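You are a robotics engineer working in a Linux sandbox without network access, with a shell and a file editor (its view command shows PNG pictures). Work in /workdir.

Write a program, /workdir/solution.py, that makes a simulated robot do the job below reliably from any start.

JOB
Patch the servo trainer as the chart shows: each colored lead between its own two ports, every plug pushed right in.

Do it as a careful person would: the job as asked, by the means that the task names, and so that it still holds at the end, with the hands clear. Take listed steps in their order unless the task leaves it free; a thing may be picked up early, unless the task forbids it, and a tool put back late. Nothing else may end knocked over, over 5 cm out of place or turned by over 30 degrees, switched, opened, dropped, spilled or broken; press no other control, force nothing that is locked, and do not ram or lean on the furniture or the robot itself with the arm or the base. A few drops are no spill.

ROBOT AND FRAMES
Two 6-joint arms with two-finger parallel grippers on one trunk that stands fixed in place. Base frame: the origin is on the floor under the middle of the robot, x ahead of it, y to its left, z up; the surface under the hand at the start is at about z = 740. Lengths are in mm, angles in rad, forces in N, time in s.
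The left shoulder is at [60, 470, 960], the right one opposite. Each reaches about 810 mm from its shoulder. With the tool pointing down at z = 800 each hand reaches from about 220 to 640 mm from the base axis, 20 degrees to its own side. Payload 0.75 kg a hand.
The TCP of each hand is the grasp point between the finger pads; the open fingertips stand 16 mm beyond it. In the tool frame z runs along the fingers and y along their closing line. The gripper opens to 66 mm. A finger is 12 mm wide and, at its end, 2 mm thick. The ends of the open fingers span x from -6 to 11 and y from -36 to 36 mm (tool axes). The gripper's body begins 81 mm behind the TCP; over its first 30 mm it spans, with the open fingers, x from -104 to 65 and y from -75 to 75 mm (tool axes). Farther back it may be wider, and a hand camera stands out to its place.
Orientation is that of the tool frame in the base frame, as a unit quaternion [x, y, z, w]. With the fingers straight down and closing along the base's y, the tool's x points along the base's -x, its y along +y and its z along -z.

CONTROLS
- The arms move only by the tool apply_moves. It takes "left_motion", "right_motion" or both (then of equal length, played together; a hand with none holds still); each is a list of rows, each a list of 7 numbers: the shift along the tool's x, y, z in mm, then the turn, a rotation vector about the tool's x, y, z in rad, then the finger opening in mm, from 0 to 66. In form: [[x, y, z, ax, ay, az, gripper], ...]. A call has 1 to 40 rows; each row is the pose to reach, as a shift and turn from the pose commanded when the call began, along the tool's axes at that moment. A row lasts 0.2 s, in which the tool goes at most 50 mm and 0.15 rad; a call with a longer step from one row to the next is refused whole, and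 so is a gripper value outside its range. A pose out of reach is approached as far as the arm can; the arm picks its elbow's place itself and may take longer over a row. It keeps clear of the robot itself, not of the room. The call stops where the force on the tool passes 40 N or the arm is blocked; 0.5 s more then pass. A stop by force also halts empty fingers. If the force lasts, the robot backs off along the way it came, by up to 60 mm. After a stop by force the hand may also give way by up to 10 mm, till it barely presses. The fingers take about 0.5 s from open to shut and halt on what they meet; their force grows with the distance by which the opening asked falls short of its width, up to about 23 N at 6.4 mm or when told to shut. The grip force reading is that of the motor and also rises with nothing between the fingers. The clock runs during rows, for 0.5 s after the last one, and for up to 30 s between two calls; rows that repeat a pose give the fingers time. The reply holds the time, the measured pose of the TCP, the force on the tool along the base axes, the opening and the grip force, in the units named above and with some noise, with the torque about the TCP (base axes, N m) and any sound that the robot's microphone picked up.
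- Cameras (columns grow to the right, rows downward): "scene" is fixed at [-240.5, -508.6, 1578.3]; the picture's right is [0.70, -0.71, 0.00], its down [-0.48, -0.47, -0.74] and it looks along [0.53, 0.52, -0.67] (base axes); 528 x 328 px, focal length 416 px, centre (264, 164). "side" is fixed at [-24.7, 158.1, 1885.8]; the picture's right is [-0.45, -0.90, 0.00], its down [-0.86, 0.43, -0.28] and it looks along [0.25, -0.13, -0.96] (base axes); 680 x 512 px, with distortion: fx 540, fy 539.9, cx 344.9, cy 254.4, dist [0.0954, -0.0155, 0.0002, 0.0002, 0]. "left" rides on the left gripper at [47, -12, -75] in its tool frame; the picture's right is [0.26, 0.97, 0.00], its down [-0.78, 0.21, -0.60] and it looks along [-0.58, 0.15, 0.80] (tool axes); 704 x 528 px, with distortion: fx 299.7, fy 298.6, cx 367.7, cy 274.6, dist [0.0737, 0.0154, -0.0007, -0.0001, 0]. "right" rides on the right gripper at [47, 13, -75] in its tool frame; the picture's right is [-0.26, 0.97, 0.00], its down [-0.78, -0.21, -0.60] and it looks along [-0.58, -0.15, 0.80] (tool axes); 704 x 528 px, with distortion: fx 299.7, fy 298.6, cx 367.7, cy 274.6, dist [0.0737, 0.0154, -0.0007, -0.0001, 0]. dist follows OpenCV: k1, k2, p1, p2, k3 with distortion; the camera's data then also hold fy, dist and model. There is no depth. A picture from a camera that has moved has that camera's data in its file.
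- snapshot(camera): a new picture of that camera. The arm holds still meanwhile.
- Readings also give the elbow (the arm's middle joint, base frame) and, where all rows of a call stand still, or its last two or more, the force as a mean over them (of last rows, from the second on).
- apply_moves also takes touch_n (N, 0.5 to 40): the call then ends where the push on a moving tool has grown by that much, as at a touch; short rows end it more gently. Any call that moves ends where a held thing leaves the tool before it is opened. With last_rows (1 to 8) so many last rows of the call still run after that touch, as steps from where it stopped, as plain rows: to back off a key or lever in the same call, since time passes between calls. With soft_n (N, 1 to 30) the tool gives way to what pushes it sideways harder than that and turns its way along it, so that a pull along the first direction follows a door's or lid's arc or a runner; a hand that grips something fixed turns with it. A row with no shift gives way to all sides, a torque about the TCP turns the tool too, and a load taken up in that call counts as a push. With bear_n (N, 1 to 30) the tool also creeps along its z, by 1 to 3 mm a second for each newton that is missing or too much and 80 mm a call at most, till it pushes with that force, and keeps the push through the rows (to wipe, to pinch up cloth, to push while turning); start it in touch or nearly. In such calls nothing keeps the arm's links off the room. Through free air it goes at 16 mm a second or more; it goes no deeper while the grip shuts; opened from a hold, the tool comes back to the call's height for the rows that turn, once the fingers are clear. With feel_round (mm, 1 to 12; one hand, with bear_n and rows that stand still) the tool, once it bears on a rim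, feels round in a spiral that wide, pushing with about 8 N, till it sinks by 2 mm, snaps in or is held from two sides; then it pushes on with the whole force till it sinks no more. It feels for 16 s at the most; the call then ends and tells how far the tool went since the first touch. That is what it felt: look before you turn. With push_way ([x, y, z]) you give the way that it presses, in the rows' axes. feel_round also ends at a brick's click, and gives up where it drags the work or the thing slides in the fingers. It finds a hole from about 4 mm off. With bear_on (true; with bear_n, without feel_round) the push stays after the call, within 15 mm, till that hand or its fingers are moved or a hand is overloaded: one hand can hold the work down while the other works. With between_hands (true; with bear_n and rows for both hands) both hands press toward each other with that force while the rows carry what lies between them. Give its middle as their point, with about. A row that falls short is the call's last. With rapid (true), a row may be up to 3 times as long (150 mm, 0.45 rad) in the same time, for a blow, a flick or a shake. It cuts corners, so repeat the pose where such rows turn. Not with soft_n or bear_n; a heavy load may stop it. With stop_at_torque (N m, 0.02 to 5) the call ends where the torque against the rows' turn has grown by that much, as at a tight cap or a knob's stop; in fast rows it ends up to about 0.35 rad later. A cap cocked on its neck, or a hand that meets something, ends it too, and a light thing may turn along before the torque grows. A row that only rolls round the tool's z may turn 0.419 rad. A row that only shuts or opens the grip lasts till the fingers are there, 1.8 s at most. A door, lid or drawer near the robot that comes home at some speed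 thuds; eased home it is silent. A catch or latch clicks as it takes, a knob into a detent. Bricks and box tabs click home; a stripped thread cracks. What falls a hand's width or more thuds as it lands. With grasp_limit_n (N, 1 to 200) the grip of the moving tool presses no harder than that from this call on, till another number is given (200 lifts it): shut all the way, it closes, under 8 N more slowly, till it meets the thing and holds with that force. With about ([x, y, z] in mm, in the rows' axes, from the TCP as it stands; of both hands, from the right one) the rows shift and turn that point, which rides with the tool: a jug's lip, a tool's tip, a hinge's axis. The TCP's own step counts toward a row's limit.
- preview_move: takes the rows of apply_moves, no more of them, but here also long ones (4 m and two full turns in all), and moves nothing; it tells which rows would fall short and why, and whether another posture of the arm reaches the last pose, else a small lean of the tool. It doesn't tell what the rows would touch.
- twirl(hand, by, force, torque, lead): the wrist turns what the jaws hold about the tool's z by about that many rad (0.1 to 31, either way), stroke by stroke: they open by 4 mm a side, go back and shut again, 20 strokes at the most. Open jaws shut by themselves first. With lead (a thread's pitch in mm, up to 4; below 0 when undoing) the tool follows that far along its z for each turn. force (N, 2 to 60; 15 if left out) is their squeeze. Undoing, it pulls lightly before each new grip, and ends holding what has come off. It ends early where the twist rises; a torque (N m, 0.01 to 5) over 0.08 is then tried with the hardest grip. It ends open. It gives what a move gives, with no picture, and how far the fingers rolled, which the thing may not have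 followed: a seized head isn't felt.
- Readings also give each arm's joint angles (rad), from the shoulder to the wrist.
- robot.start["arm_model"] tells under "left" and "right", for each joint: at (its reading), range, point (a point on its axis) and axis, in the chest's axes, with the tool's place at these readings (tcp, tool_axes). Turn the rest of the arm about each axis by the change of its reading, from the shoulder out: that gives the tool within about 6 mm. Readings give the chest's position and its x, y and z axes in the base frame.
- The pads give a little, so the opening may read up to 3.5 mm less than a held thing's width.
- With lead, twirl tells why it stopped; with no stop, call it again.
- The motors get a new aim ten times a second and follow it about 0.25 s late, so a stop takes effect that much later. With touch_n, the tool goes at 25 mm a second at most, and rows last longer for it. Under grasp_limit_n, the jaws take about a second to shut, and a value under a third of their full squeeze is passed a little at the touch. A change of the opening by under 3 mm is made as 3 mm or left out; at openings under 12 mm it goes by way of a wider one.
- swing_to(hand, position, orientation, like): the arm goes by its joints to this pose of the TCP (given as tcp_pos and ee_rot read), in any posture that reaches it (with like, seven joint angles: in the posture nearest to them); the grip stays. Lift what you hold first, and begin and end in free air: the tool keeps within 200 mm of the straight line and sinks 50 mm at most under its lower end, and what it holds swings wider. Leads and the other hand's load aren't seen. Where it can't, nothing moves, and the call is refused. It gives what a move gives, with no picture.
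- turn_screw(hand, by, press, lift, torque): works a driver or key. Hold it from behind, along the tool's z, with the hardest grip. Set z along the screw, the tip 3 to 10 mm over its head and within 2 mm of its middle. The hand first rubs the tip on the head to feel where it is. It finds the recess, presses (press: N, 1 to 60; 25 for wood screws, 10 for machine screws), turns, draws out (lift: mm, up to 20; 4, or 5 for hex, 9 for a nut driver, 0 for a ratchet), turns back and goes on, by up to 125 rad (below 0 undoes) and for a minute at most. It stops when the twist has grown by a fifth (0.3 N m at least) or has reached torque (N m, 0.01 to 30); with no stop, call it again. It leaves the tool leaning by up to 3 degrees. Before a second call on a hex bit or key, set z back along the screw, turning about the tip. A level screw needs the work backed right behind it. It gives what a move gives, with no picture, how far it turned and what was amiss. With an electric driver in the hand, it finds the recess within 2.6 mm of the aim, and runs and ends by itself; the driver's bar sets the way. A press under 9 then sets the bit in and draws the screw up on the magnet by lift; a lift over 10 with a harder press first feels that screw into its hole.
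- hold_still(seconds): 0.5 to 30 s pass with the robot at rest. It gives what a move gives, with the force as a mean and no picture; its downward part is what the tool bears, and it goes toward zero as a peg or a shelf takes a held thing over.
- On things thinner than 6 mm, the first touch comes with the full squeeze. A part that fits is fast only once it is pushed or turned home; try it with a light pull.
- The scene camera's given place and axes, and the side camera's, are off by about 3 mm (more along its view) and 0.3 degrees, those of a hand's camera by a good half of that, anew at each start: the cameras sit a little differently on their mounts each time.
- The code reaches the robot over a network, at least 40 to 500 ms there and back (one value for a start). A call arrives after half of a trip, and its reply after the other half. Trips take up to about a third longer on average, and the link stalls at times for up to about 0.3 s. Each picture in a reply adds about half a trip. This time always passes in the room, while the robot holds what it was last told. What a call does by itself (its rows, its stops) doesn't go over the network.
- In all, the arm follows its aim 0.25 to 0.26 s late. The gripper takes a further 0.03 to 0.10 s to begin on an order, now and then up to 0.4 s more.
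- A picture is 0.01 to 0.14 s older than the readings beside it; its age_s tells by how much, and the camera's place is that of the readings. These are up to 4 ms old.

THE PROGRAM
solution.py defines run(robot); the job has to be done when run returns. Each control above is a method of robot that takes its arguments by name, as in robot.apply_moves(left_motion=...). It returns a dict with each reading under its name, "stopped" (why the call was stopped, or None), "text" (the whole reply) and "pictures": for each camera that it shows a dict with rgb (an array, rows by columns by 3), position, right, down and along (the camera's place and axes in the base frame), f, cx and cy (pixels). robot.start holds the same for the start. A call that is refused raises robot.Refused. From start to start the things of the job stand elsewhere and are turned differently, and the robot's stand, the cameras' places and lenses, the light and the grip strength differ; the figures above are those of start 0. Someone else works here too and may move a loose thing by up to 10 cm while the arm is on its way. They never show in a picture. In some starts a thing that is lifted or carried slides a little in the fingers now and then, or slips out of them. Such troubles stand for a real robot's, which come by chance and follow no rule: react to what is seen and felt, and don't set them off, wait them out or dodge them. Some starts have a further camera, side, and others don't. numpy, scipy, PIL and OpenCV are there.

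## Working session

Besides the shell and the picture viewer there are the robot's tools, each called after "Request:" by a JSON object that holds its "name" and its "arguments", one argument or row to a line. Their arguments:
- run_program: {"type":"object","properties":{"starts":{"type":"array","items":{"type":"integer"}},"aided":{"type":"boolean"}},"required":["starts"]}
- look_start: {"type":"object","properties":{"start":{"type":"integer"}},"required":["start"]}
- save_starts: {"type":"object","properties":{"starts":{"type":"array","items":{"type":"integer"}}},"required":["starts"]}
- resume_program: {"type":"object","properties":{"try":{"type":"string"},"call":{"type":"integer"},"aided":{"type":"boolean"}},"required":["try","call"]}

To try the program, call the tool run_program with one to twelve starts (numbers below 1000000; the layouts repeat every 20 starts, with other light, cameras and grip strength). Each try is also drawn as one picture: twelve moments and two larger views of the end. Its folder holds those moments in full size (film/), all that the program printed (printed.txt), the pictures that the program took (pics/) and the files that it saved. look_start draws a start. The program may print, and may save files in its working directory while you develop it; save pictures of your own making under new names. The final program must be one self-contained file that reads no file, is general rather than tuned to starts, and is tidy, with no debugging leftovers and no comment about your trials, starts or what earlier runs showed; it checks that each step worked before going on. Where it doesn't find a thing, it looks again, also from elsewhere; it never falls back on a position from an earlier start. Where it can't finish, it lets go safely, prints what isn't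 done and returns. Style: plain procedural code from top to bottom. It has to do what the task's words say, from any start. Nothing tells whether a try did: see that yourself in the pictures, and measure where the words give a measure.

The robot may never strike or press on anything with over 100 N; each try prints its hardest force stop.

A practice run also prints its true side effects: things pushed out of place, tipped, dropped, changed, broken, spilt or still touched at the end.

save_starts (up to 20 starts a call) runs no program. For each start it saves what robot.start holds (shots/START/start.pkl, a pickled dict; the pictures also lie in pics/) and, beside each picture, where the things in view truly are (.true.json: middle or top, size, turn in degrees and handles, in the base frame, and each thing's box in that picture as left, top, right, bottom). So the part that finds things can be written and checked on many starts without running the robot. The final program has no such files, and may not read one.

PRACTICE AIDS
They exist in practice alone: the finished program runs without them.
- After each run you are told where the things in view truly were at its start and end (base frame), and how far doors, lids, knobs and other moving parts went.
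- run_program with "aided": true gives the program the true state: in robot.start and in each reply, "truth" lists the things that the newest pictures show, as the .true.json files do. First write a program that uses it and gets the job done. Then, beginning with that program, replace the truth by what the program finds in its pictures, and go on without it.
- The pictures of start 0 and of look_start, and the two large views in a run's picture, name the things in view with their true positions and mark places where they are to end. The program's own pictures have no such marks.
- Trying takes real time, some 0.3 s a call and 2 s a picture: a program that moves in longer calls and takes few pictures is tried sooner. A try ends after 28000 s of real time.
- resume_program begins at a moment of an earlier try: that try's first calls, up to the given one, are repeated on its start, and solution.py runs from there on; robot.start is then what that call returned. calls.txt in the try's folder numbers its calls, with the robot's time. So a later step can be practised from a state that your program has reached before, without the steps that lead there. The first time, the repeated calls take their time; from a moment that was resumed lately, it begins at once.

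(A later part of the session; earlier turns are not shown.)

```bash
cd /workdir; ls; wc -l src/*.py; cat src/i_plan.py
```

```text
__pycache__
c0.txt
c4.pkl
c7.txt
cal0.pkl
cal1.py
cal12.pkl
cal2.py
cal7.pkl
carries.pkl
e1.py
e10.py
e11.py
e12.py
e13.py
e14.py
e15.py
e16.py
e17.py
e18.py
e19.py
e2.py
e20.py
e21.py
e3.py
e4.py
e5.py
e6.py
e7.py
e8.py
e9.py
ed.py
fed.pkl
final.py
final.sh
fit0.py
fit1.pkl
fit1.py
ih.py
inhand.pkl
kin.py
lay.py
layouts.pkl
lib0.py
lint.py
mk.sh
o1.txt
o2.txt
off.py
old
pics
pol1.pkl
pol2.pkl
r61.pkl
r63_0.pkl
r63_1.pkl
r69_0.pkl
r69_1.pkl
rA0.pkl
rA1.pkl
runs
sh.py
sh2.py
shots
sim.py
solution.py
src
start0
t1.py
t10.py
t11.py
t12.py
t13.py
t14.py
t15.py
t16.py
t17.py
t18.py
t19.py
t2.py
t20.py
t21.py
t22.py
t23.py
t24.py
t25.py
t26.py
t27.py
t3.py
t30.py
t31.py
t32.py
t33.py
t34.py
t35.py
t36.py
t37.py
t38.py
t39.py
t4.py
t40.py
t41.py
t42.py
t43.py
t44.py
t45.py
t46.py
t47.py
t48.py
t49.py
t5.py
t50.py
t51.py
t52.py
t53.py
t54.py
t55.py
t56.py
t57.py
t58.py
t59.py
t6.py
t60.py
t61.py
t62.py
t63.py
t64.py
t65.py
t66.py
t67.py
t68.py
t69.py
t7.py
t70.py
t71.py
t72.py
t8.py
t80.py
t81.py
t82.py
t83.py
t84.py
t85.py
t86.py
t87.py
t88.py
t9.py
t90.py
t91.py
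t92.py
t93.py
t94.py
t95.py
t96.py
trainers.pkl
v
x.py
zs.py
   147 src/a_base.py
   228 src/b_arm.py
   157 src/c_trainer.py
    58 src/d_hand.py
    59 src/dev.py
   285 src/e_plug.py
   143 src/f_route.py
    75 src/g_start.py
    56 src/h_chart.py
   383 src/i_plan.py
   381 src/j_act.py
   111 src/k_main.py
  2083 total


# ---------------------------------------------------------------- what lies where

def free_ports(color):
    return [port for port in S["wiring"][color] if port not in S["plugged"]]


def lying(color):
    return [plug for plug in S["lying"] if plug["color"] == color]


def anchors(color):
    """Where this lead's cord comes out of its plugs that are in a port."""
    return [np.array([-60, PORT_Y[port]]) for port in S["wiring"][color] if port in S["plugged"]]


def place_of(plug):
    return local(plug["pose"])[:2, 3]


def lead_ends(color):
    return anchors(color) + [place_of(plug) for plug in lying(color)]


def cord_length(color):
    return np.ptp(PORT_Y[list(S["wiring"][color])]) + 180


def covered_by(color, port):
    """The unfinished leads on which this lead's cord comes to lie when it goes into a port."""
    reach, y, found = 100 + 0.2 * cord_length(color), PORT_Y[port], []
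    for other in COLORS:
        ends = np.array(sorted(lead_ends(other), key=lambda end: end[1]))
        beneath = on_map(S["cords"][other], block_points((-reach, y - 10, 0), (-10, y + 10, 0), 2)).mean() > 2 / reach
        if len(ends) == 2:
            beneath = ends[0, 1] < y < ends[1, 1] and (beneath or np.interp(y, ends[:, 1], ends[:, 0]) > -reach)
        if beneath and other != color and free_ports(other):
            found.append(other)
    return found


def note_covers():
    """Forget the covering cords from under which a lead has come out."""
    for color in COLORS:
        ys = [y for _, y in lead_ends(color)]
        S["covers"][color] = [port for port in S["covers"][color]
                              if port in S["plugged"] and (len(ys) < 2 or min(ys) < PORT_Y[port] < max(ys))]


def winding(color, start_y, goal_y):
    """From 0 to 1, how badly a plug's move would wind its cord round another that lies on it."""
    lines, start, goal = PORT_Y[S["covers"][color]], np.asarray(start_y)[..., None], np.asarray(goal_y)[..., None]
    return (ramp(np.abs(lines - goal), 35, 90) * ((lines - start) * (lines - goal) < 0)).max(-1, initial=0)


def note_table(view):
    """Bring the map of the cords and the list of loose plugs up to date with a picture."""
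    if view is None:
        return
    flats, shown = flat_masks(view, 4.0)
    for color in COLORS:
        S["cords"][color][shown] = flats[color][shown]
    found = plugs_on_table(view, [color for color in COLORS if free_ports(color)], S["lying"])
    for plug in S["lying"]:
        outline = carry(local(plug["pose"]), block_points((-20, -9, 0), (20, 9, 0), 8))
        again = [new for new in found if new["color"] == plug["color"] and apart(new["pose"], plug["pose"]) < 25]
        for new in again:
            vote = new["sure"] + 0.8 * plug["sure"] * (new["pose"][:3, 0] @ plug["pose"][:3, 0])
            new.update(pose=new["pose"] @ turn("z", 180 * (vote < 0)), sure=min(abs(vote), 1.0))
        if not again and on_map(shown.astype(np.float32), outline).min() < 0.5:
            found.append({**plug, "view": None})
    found = [{"view": view, **plug} for plug in found
             if sum(apart(plug["pose"], place) < 20 for place in S["phantoms"][plug["color"]]) < 2]
    found.sort(key=lambda plug: -(plug["share"] + min(plug["sure"], 0.5) + 0.3 * (plug["view"] is view)))
    S["lying"] = [plug for color in COLORS
                  for plug in [plug for plug in found if plug["color"] == color][:len(free_ports(color))]]


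def forget(plug):
    S["lying"] = [other for other in S["lying"] if other is not plug]


def litter(color, points):
    """The share of these points of the trainer's frame on which other leads lie."""
    return np.max([on_map(S["cords"][other], points) for other in COLORS if other != color], axis=0).mean(-1)


def missing():
    return {color for color in COLORS if len(lying(color)) < len(free_ports(color))}


def search_table(near, everywhere=False):
    """Look over the table, the nearest places first, till every loose plug is known."""
    rounds = (([(x, y) for x in (-230, -70) for y in (-400, -150, 150, 400)], 400, (-7, 8, 22)),
              ([(x, y) for x in (-30, -150, -260) for y in (-480, -280, -60, 60, 280, 480)], 300, (22, 8, -7)))
    for spots, distance, tilts in rounds:
        while spots and (everywhere or missing() - S["sought"]):
            near = min(spots, key=lambda spot: np.hypot(spot[0] - near[0], spot[1] - near[1]))
            spots.remove(near)
            note_table(look_at((*near, 0), distance, tilts))
        everywhere = False
    S["sought"] = missing()
    say("search done; missing", missing())  #D


# ---------------------------------------------------------------- planning

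OPEN, HOVER, GATE_DEPTH, GATE_RISE, DETOUR = 22.0, 45.0, -60.0, 25.0, 10.0


def all_grasps():
    """Ways to take a lying plug, as the tool's pose in its frame, with the lowest fingertip just over the table."""
    grasps = []
    for (station, a), (tilt, b), roll, flip in itertools.product(
            ((-3, 0), (4, 1), (-9, 1.5), (32, 7)), ((25, 0), (15, 2), (35, 4), (5, 5)), (0, 10, -10, 20, -20, 28, -28), (0, 180)):
        t, r = np.radians(tilt), np.radians(abs(roll))
        bite = (BODY_R - 0.5 - 5 * np.sin(t) * np.cos(r) - 10.5 * np.sin(r)) / (np.cos(t) * np.cos(r))
        if bite > 0.9:
            grasps.append({"tool": tool_at([station, 0, 0], flip, tilt, roll) @ shift(-2, 0, bite - 16), "station": station,
                           "name": (station, tilt, roll, flip), "cost": a + b + 1.5 * (abs(roll) / 10) ** 1.7,
                           "opening": OPEN, "direct": not flip and station < BODY_HALF and abs(roll) <= 10})
    return grasps


GRASPS = all_grasps()
CORD_GRASPS = [{"tool": tool_at([0, 0, 5 * np.sin(np.radians(tilt)) - 0.7], flip, tilt, roll) @ shift(-2, 0, -16),
                "station": 0, "name": (0, tilt, roll, flip), "cost": abs(tilt - 5) / 10 + (roll / 10) ** 2,
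                "opening": 13.0, "direct": False}
               for tilt, roll, flip in itertools.product((5, -10, 20), (0, 10, -10, 20, -20), (0, 180))]


def pinched(held):
    """A plug's pose in the tool's frame once the fingers have squared it up, its z toward the wrist."""
    pitch = np.degrees(np.arctan2(-held[2, 0], held[0, 0]))
    return shift(held[0, 3], 0, held[2, 3]) @ turn("y", pitch) @ turn("x", 180 * (abs(pitch) < 90))


def port_pose(port, trainer=None):
    return (S["trainer"] if trainer is None else trainer) @ shift(0, PORT_Y[port], PORT_Z)


def tool_for(socket, held, roll, depth, aside=0.0, above=0.0):
    """The tool's pose that puts the held plug's tip this deep into a port."""
    return socket @ shift(depth - PIN_TIP, aside, above) @ turn("x", roll) @ inv(held)


def way_in(hand, held, port):
    """The cost and the roll of the best way for this hand to bring the held plug into a port, or None."""
    options = []
    for roll in (0, 10, -10, 20, -20):
        gate = posture(hand, tool_for(port_pose(port), held, roll, GATE_DEPTH, 0, GATE_RISE))
        deep = posture(hand, tool_for(port_pose(port), held, roll, 20))
        if gate is not None and deep is not None:
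            options.append((max(strain(gate), strain(deep)) + abs(roll) / 10, roll, deep))
    for cost, roll, deep in sorted(options, key=lambda option: option[0]):
        if clearance(hand, deep, OPEN) > 2:
            return cost, roll
    return None


def best_grasp(color, plug, port, limit=np.inf, grasps=GRASPS, hands=HANDS, detour=DETOUR):
    """The cheapest grasp of a lying plug; it is direct if the same grip can take the plug into the port."""
    plug, best, ways = levelled(plug), None, {}
    crowding = {station: 25 * litter(color, carry(local(plug), block_points((station - 8, -14, 0), (station + 8, 14, 0), 2)))
                for station in {grasp["station"] for grasp in grasps}}
    ranked = [(grasp["cost"] + crowding[grasp["station"]] + 3 * S["tried"].count((color, grasp["name"])), grasp)
              for grasp in grasps]
    for base, grasp in sorted(ranked, key=lambda item: item[0]):
        for hand in hands if base + detour * (not grasp["direct"]) < limit else ():
            tool = plug @ grasp["tool"]
            low = posture(hand, tool)
            high = None if low is None else posture(hand, shift(0, 0, HOVER) @ tool)
            if high is None:
                continue
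            key = (hand,) + grasp["name"][:2]
            if grasp["direct"] and key not in ways:
                ways[key] = way_in(hand, pinched(inv(grasp["tool"])), port)
            way = grasp["direct"] and ways[key]
            cost = base + max(strain(low), strain(high)) + (min(way[0], DETOUR) if way else detour)
            if cost < limit:
                gap = min(clearance(hand, q, grasp["opening"]) for q in (low, high))
                cost += max(4 - gap, 0)
                if gap > 1 and cost < limit:
                    best, limit = {"cost": cost, "hand": hand, "grasp": grasp, "tool": tool, "direct": bool(way)}, cost
    return best


def spot_cost(color, spots):
    """How ill-suited these places of the trainer's frame are for a loose plug to lie."""
    spots = np.asarray(spots, float)
    around = spots[..., None, :2] + block_points((-24, -24, 0), (24, 24, 0), 4)[::2, :2]
    under_ports = np.clip(spots[..., 0] + 130, 0, None) * (np.abs(spots[..., 1]) < BOX_SIZE[1] + 40)
    by_edge = np.clip(near_limit() + 83 - spots[..., 0], 0, None)
    return 20 * litter(color, around) + under_ports / 6 + by_edge / 15 + np.clip(by_edge - 45, 0, None) / 4


def trail(end, path, length, stiff=0.0):
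    """The places of a cord's end while its other end goes along a path: pulled when taut, pushed when within stiff."""
    places = []
    for point in np.concatenate([np.linspace(a, b, 20) for a, b in itertools.pairwise(np.broadcast_arrays(*path))]):
        span = np.linalg.norm(end - point, axis=-1, keepdims=True) + 1e-6
        end = point + (end - point) * np.clip(span, stiff, length) / span
        places.append(end)
    return np.array(places)


def mate_after(mate, path):
    """Where a loose plug ends when its mate is carried along a path, the risk that it falls, and how far it is pushed."""
    start, length = place_of(mate), cord_length(mate["color"]) + 25
    stiff = min(190, np.linalg.norm(start - path[0]))
    places, limp = trail(start, path, length, stiff), trail(start, path, length)
    risk = ramp(places[..., 0].min(0), min(near_limit() + 40, start[0] - 5), min(near_limit() - 10, start[0] - 30))
    return (places[-1] + limp[-1]) / 2, risk, np.linalg.norm(places - limp, axis=-1).max(0)


def shoving(mate, start, goals):
    """The cost of what laying a plug down at these places does to its loose mate; the lead follows a mate that falls."""
    _, risk, pushed = mate_after(mate, [start, goals])
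    return 40 * risk + np.minimum(pushed / 8, 20)


def best_lane(plug, mate, port):
    """How far from the face to carry a plug so that its loose mate ends in a good place: cost, lane, place."""
    options = []
    for lane in np.arange(GATE_DEPTH - PIN_TIP, near_limit() + 110, -50):
        end, risk, _ = mate_after(mate, [place_of(plug), (lane, PORT_Y[port]), (-30, PORT_Y[port])])
        moved = np.linalg.norm(end - place_of(mate)) > 15
        options.append((float(spot_cost(plug["color"], end)) * moved + 15 * risk - lane / 60 - 2, lane, end))
    return min(options, key=lambda option: option[0])


def harm(plug, port):
    """What filling this port now does to other plugs: it may shut them in, or lie on a cord that they must leave."""
    total = 0.0
    for other in S["lying"]:
        x, y = place_of(other) - [0, PORT_Y[port]]
        if other is not plug and abs(y) < 55:
            total += 50 if x > -90 else 4 if x > -150 else 0
    for color in covered_by(plug["color"], port):
        own = PORT_Y[list(S["wiring"][color])]
        outside = max(own.min() - PORT_Y[port], PORT_Y[port] - own.max())
        drawn_through = outside > 225 and not anchors(color)
        total += (8 if drawn_through else 30) * ramp(outside, 20, 90)
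    return total


def next_job():
    """The loose plug to take next with its port; aside is set if it only has to be moved out of the way."""
    jobs = []
    for plug in S["lying"]:
        color, (x, y) = plug["color"], place_of(plug)
        mate = next((other for other in lying(color) if other is not plug), None)
        for port in free_ports(color):
            job = {"plug": plug, "port": port, "lane": GATE_DEPTH - PIN_TIP, "mate": mate, "aside": False,
                   "detour": DETOUR, "harm": harm(plug, port)}
            cost = abs(y - PORT_Y[port]) / 150 - x / 60 + 4 * S["setbacks"].count(color) - 12 * (len(free_ports(color)) == 1)
            cost -= 6 * ramp(plug["pose"][0, 3], STAND_X + 80, STAND_X + 40)
            if x > -90 and abs(y) < BOX_SIZE[1] + 25:
                jobs.append((cost + 40, {**job, "aside": True, "harm": 0}))
            if mate:
                drag_cost, job["lane"], job["end"] = best_lane(plug, mate, port)
                twin = sum(S["wiring"][color]) - port
                cost += drag_cost + 12 * ((job["end"][1] - PORT_Y[port]) * (PORT_Y[twin] - PORT_Y[port]) < 0)
                job["detour"] += shoving(mate, (x, y), (-175, PORT_Y[port]))
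            jobs.append((cost + 60 * winding(color, y, PORT_Y[port]), job))
    best, least = None, np.inf
    for cost, job in sorted(jobs, key=lambda item: item[0] + item[1]["harm"]):
        plug = job["plug"]
        plan = best_grasp(plug["color"], plug["pose"], job["port"], least - cost, detour=job["detour"])
        total = plan and cost + plan["cost"] + job["harm"] * (1 if plan["direct"] else 0.3)
        if plan and total < least:
            best, least = {**job, **plan}, total
    return best


def best_spot(hand, held, job):
    """The tool's pose for laying the held plug where it can be taken straight to its port, or at least nearer to that."""
    color, port, start = job["plug"]["color"], job["port"], local(hand_pose(hand) @ held)
    grid = np.array(list(itertools.product((-110, -135, -160, -190), range(-440, 441, 40), range(-150, 181, 30))), float)
    costs = (spot_cost(color, grid) + np.hypot(*(grid[:, :2] - start[:2, 3]).T) / 100
             + np.abs(grid[:, 1] - PORT_Y[port]) / 150 + np.abs(wrap(grid[:, 2] - heading(start))) / 45)
    tails = grid[:, :2] + TAIL * np.c_[np.cos(np.radians(grid[:, 2])), np.sin(np.radians(grid[:, 2]))]
    for anchor in anchors(color):
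        costs[np.linalg.norm(tails - anchor, axis=1) > cord_length(color) - 45] = np.inf
    costs += 30 * winding(color, start[1, 3], grid[:, 1])
    if job["mate"]:
        x, y = (grid[:, :2] - place_of(job["mate"])).T
        costs += np.maximum(np.abs(wrap(grid[:, 2] - np.degrees(np.arctan2(y, x)))) - 30, 0) / 10
        costs += shoving(job["mate"], start[:2, 3], grid[:, :2])
    fingers = np.r_[on_finger(FINGER_POINTS, 1, 17), on_finger(FINGER_POINTS, -1, 17)]
    best, least = None, np.inf
    for k in np.argsort(costs):
        spot = S["trainer"] @ shift(grid[k, 0], grid[k, 1], BODY_R + 1) @ turn("z", grid[k, 2])
        for roll in (0, 15, -15) if costs[k] < least else ():
            tool = spot @ turn("x", roll) @ inv(held)
            tool = shift(0, 0, max(1 - carry(local(tool), fingers)[:, 2].min(), 0)) @ tool
            low, high = posture(hand, tool), posture(hand, shift(0, 0, HOVER) @ tool)
            if low is not None and high is not None and clearance(hand, low, OPEN) > 3:
                cost = costs[k] + strain(low) + abs(roll) / 15
                onward = best_grasp(color, spot, port, min(least - cost, DETOUR))
                cost += onward["cost"] if onward else DETOUR + 5
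                if cost < least:
                    best, least = tool, cost
                break
    return best


def cord_points(color):
    """Places on the table where this lead's bare cord lies, some millimetres apart, with its heading there."""
    layer = cv2.GaussianBlur(S["cords"][color], (0, 0), 0.8)
    found = (layer > 0.5) & (MAP_X > near_limit() + 8) & (np.abs(MAP_Y) < TABLE_SIDE)
    found &= (MAP_X < 0) | (np.abs(MAP_Y) > BOX_SIZE[1] + 30)
    points = np.c_[MAP_X[found], MAP_Y[found]]
    angles = np.radians(np.arange(0, 180, 10))
    ways = np.c_[np.cos(angles), np.sin(angles)]
    filled = on_map(layer, points[:, None, None] + ways[:, None] * np.arange(-12, 13, 3)[:, None]).mean(-1)
    best = filled.argmax(1)
    across = on_map(layer, points[:, None] + (ways[best, ::-1] * [-1, 1])[:, None] * np.array([0, -1.5, 1.5, -7, 7])[:, None])
    ridge = (filled.max(1) > 0.5) & (across.argmax(1) == 0) & (across[:, 3:].max(1) < 0.3)
    points = np.c_[points, np.degrees(angles[best])][ridge]
    return points[np.unique(points[:, :2] // 8, axis=0, return_index=True)[1]]


def along_cord(start, points):
    """How far each of a cord's points is from start along the cord, across short gaps in it."""
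    nodes = np.r_[[start], points[:, :2]]
    gaps = np.linalg.norm(nodes[:, None] - nodes, axis=2) + 0.01
    return dijkstra(gaps * (gaps < np.r_[120, np.full(len(points), 45)][:, None]), indices=0)[1:]


def plan_tug(color, plug):
    """Where to take a cord and pull it to, so that a plug that is shut in or (None) out of sight comes into the open."""
    points, home = cord_points(color), PORT_Y[free_ports(color)[0]]
    if len(points) < 5:
        return None
    if plug:
        end, hidden = place_of(plug), 0
    else:
        known = lead_ends(color) + [points[len(points) // 2, :2]]
        reach = along_cord(known[0], points)
        end, hidden = points[np.where(reach < cord_length(color) + 60, reach, 0).argmax(), :2], 30
    angles, options = np.radians(np.arange(0, 360, 20)), []
    moves = np.concatenate([length * np.c_[np.cos(angles), np.sin(angles)] for length in (70, 110, 150, 200)])
    for k, slack in enumerate(along_cord(end, points)):
        here, goals = points[k, :2], points[k, :2] + moves
        if 45 < slack + hidden < cord_length(color):
            ends = trail(end, [here, goals], slack)[-1]
            good = (moves @ (here - end) >= 0) & (np.linalg.norm(ends - end, axis=1) > 35)
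            for anchor in anchors(color):
                limit = max(np.linalg.norm(here - anchor), cord_length(color) - 20 - slack - hidden)
                good &= np.linalg.norm(goals - anchor, axis=1) <= limit
            costs = spot_cost(color, ends) + spot_cost(color, goals) / 3 + np.linalg.norm(moves, axis=1) / 100 + slack / 80
            for margin in np.sign(end[1] - home) * np.array([0, 25, 50]) if anchors(color) else ():
                costs += 20 * winding(color, here[1] + margin / 2, home) + 8 * winding(color, ends[:, 1] + margin, home)
            costs += 4 * sum(np.linalg.norm(here - place) < 40 for place in S["tugs"][color])
            options += [(costs[m], k, m, ends[m]) for m in np.flatnonzero(good)]
    best, least, grasps = None, np.inf, {}
    for cost, k, m, place in sorted(options, key=lambda option: option[0]):
        if cost + DETOUR < least and k not in grasps:
            cord = S["trainer"] @ shift(*points[k, :2]) @ turn("z", points[k, 2])
            grasps[k] = best_grasp(color, cord, None, least - cost, CORD_GRASPS)
        if grasps.get(k) and cost + grasps[k]["cost"] < least:
            hand, tool, move = grasps[k]["hand"], grasps[k]["tool"], S["trainer"][:2, :2] @ moves[m]
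            path = [posture(hand, shift(*(u * move), 10) @ tool) for u in (1, 0.75, 0.5, 0.25)]
            if all(q is not None and clearance(hand, q, OPEN) > 2 for q in path):
                least = cost + grasps[k]["cost"]
                best = {**grasps[k], "color": color, "point": points[k, :2], "move": move, "end": place, "lost": not plug}
    return best


def next_tug(desperate):
    """A tug for a plug that cannot be grasped, lies beyond a covering cord, or is missing when its turn has come."""
    for color in COLORS:
        stuck = [plug for plug in lying(color) if not best_grasp(color, plug["pose"], free_ports(color)[0])
                 or anchors(color) and winding(color, place_of(plug)[1], PORT_Y[free_ports(color)[0]]) > 0.5]
        if color in missing() and (desperate or anchors(color)):
            stuck.append(None)
        for plug in stuck if len(S["tugs"][color]) < 6 else ():
            plan = plan_tug(color, plug)
            if plan:
                return plan
    return None
```

```bash
cd /workdir; cat sim.py; cat src/k_main.py
```

```text
exec(open('off.py').read())
def say(*a):pass
def draw(color,pts):
    m=np.zeros(MAP_X.shape,np.uint8);p=(np.array(pts)[:,::-1]-[MAP_Y[0,0],MAP_X[0,0]])/MAP_STEP
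    cv2.polylines(m,[p.round().astype(np.int32)],False,1,3)
    for pl in lying(color):
        q=(carry(local(pl['pose']),[(-17,0,0),(17,0,0)])[:,1::-1]-[MAP_Y[0,0],MAP_X[0,0]])/MAP_STEP;cv2.polylines(m,[q.round().astype(np.int32)],False,1,9)
    S['cords'][color]=m.astype(np.float32)
def redraw(color):
    a=anchors(color);l=[place_of(p) for p in lying(color)];r=60+0.2*cord_length(color)
    if len(a)==2: draw(color,[a[0],(-r-15,a[0][1]),(-r-15,a[1][1]),a[1]])
    elif len(a)==1 and l: draw(color,[a[0],(-120,a[0][1]),l[0]])
    elif len(l)==2: draw(color,l)
def move(plug,to,frm):
    if np.linalg.norm(to-place_of(plug))>10:
        d=to-frm;plug['pose']=S['trainer']@shift(*to,7)@turn('z',np.degrees(np.arctan2(d[1],d[0])))
def sim(run):
    LOG,V=load(run);state(run,min(pickle.load(open(glob.glob(f'runs/{run}*/states.pkl')[0],'rb'))))
    S['covers']={c:[] for c in COLORS};S['tugs']={c:[] for c in COLORS};out=[];t=time.time()
    for n in range(30):
        note_covers();job=next_job();plan=next_tug(job is None)
        if plan:
            c=plan['color'];S['tugs'][c].append(plan['point']);p=min(lying(c),key=lambda p:np.linalg.norm(place_of(p)-plan['end']))
            w=winding(c,place_of(p)[1],PORT_Y[free_ports(c)[0]])
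            move(p,plan['end'],plan['point']+plan['move']);redraw(c);out.append(f"TUG-{c[:3]}"+'W'*int(w>.5));continue
        if not job:break
        p,c,port=job['plug'],job['plug']['color'],job['port'];a=place_of(p)
        if job['direct'] and not job['aside']:
            w=winding(c,a[1],PORT_Y[port]);cov=covered_by(c,port)
            for o in cov:S['covers'][o].append(port)
            risk=0
            if job['mate']:
                risk=mate_after(job['mate'],[a,(job['lane'],PORT_Y[port]),(-30,PORT_Y[port])])[1];move(job['mate'],job['end'],np.array([-100,PORT_Y[port]]))
            S['plugged'][port]=c;forget(p)
            out.append(f"{c[:3]}{port}"+(f"[h{job['harm']:.0f}]" if job['harm']>7 else '')+(f"WIND{w:.1f}" if w else '')+(f"R{risk:.1f}" if risk>.2 else ''))
        else:
            h=job['hand'];S[h]['q']=posture(h,shift(0,0,HOVER)@job['tool']);held=pinched(inv(job['tool'])@levelled(p['pose']))
            tool=best_spot(h,held,job)
            if tool is None: out.append('NOSPOT');S['tried'].append((c,job['grasp']['name']));continue
            p['pose']=levelled(tool@held);b=place_of(p);S['tried'].append((c,job['grasp']['name']));risk=pushed=0
            if job['mate']:
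                e,risk,pushed=mate_after(job['mate'],[a,b]);move(job['mate'],e,b)
            out.append(f"{'aside' if job['aside'] else 'lay'}-{c[:3]}({a[1]:.0f}>{b[1]:.0f})"+(f"R{risk:.1f}" if risk>.05 else '')+(f"P{pushed:.0f}" if pushed>30 else ''))
        redraw(c)
    print(int(run[9:])%20,' '.join(out),len(S['plugged']),f'{time.time()-t:.0f}s',flush=True)
RUNS=['027_start140','026_start121','027_start142','026_start123','026_start124','027_start145','027_start146','027_start147','027_start148','027_start149','026_start130','026_start131','027_start152','027_start153','026_start134','027_start155','027_start136','027_start157','026_start138','026_start139']
for r in RUNS[int(sys.argv[1])::2]: sim(r)


# ---------------------------------------------------------------- the job

def forget_lead(color):
    S["lying"] = [plug for plug in S["lying"] if plug["color"] != color]
    S["cords"][color][:], S["phantoms"][color] = 0, []
    S["sought"].discard(color)


def do_job(job):
    """Take one plug to its port, or to a better place, and look at what that changed."""
    color, port = job["plug"]["color"], job["port"]
    place = place_of(job["plug"])
    say("JOB", color, where(job["plug"]["pose"]), "->", port, job["hand"], job["grasp"]["name"], round(job["cost"], 1), job["direct"], job["aside"], job["lane"])  #D
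    if not hover(job):
        S["setbacks"].append(color)
        S["tried"].append((color, job["grasp"]["name"]))
        return place
    hand = job["hand"]
    if not pick_up(job):
        say("pick failed")  #D
        S["setbacks"].append(color)
        S["tried"].append((color, job["grasp"]["name"]))
        let_go(hand)
    elif job["direct"] and not job["aside"] and plug_in(job):
        for other in covered_by(color, port):
            S["covers"][other].append(port)
        S["plugged"][port] = color
        let_go(hand)
        if port not in S["snapped"]:
            press_home(port)
        place = job.get("end", (-130, PORT_Y[port]))
    else:
        S["setbacks"] += [color] * (job["direct"] and not job["aside"])
        S["tried"].append((color, job["grasp"]["name"]))
        place = lay_down(job)
    forget_lead(color)
    return place


def found_in_port(color):
    """Whether a plug that is missing from the table sits in one of its ports."""
    for port in free_ports(color):
        S["plugged"][port] = color
        press_home(port)
        if port in S["plugged"]:
            return True
    return False


def check_all():
    """Look along the ports and push in whatever is not right in; again after any push."""
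    for _ in range(3):
        view, pushes, S["home"] = None, len(S["pushes"]), set()
        for port in sorted(S["plugged"]):
            if view and is_home(port, seated_depth(view, socket_in(view, port), S["plugged"][port])):
                S["home"].add(port)
            else:
                view = press_home(port)
        if len(S["pushes"]) == pushes:
            break


def patch():
    """Plug in all that can be reached, check it, and search again while something is left to do."""
    for _ in range(3):
        for _ in range(40):
            note_covers()
            say("covers", {c: v for c, v in S["covers"].items() if v and free_ports(c)})  #D
            job = next_job()
            plan = next_tug(job is None)
            if plan:
                if not (plan["lost"] and found_in_port(plan["color"])):
                    tug(plan)
                forget_lead(plan["color"])
                place = plan["end"]
            elif job:
                place = do_job(job)
            else:
                break
            if len(S["plugged"]) < len(PORT_Y):
                note_table(look_at((place[0], place[1], 0), 330))
                search_table(place)
        check_all()
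        if len(S["home"]) == len(PORT_Y):
            return
        S["sought"] = set()
        search_table((-130, 0), everywhere=len(S["plugged"]) < len(PORT_Y))


def run(robot):
    S.update({"robot": robot, "aim known": None, "plugged": {}, "snapped": set(), "home": set(), "lying": [],
              "sought": set(), "tried": [], "setbacks": [], "pushes": [],
              "cords": {color: np.zeros(MAP_X.shape, np.float32) for color in COLORS}})
    S.update({name: {color: [] for color in COLORS} for name in ("tugs", "phantoms", "covers")})
    S["robot"] = wrap_robot(robot)  #D
    if not get_bearings(robot.start):
        print("Not done: the trainer was not found, so nothing is patched.")
        return
    S["wiring"] = read_chart()
    if S["wiring"]:
        search_table((-230, 400), everywhere=True)
        patch()
    for hand in HANDS:
        park(hand)
    if not S["wiring"]:
        print("Not done: the chart could not be read, so nothing is patched.")
        return
    undone = [f"{color} in port {port + 1}" for color in COLORS for port in S["wiring"][color] if port not in S["home"]]
    print("Not done: " + ", ".join(undone) + "." if undone else "All twelve plugs are right in.")
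```

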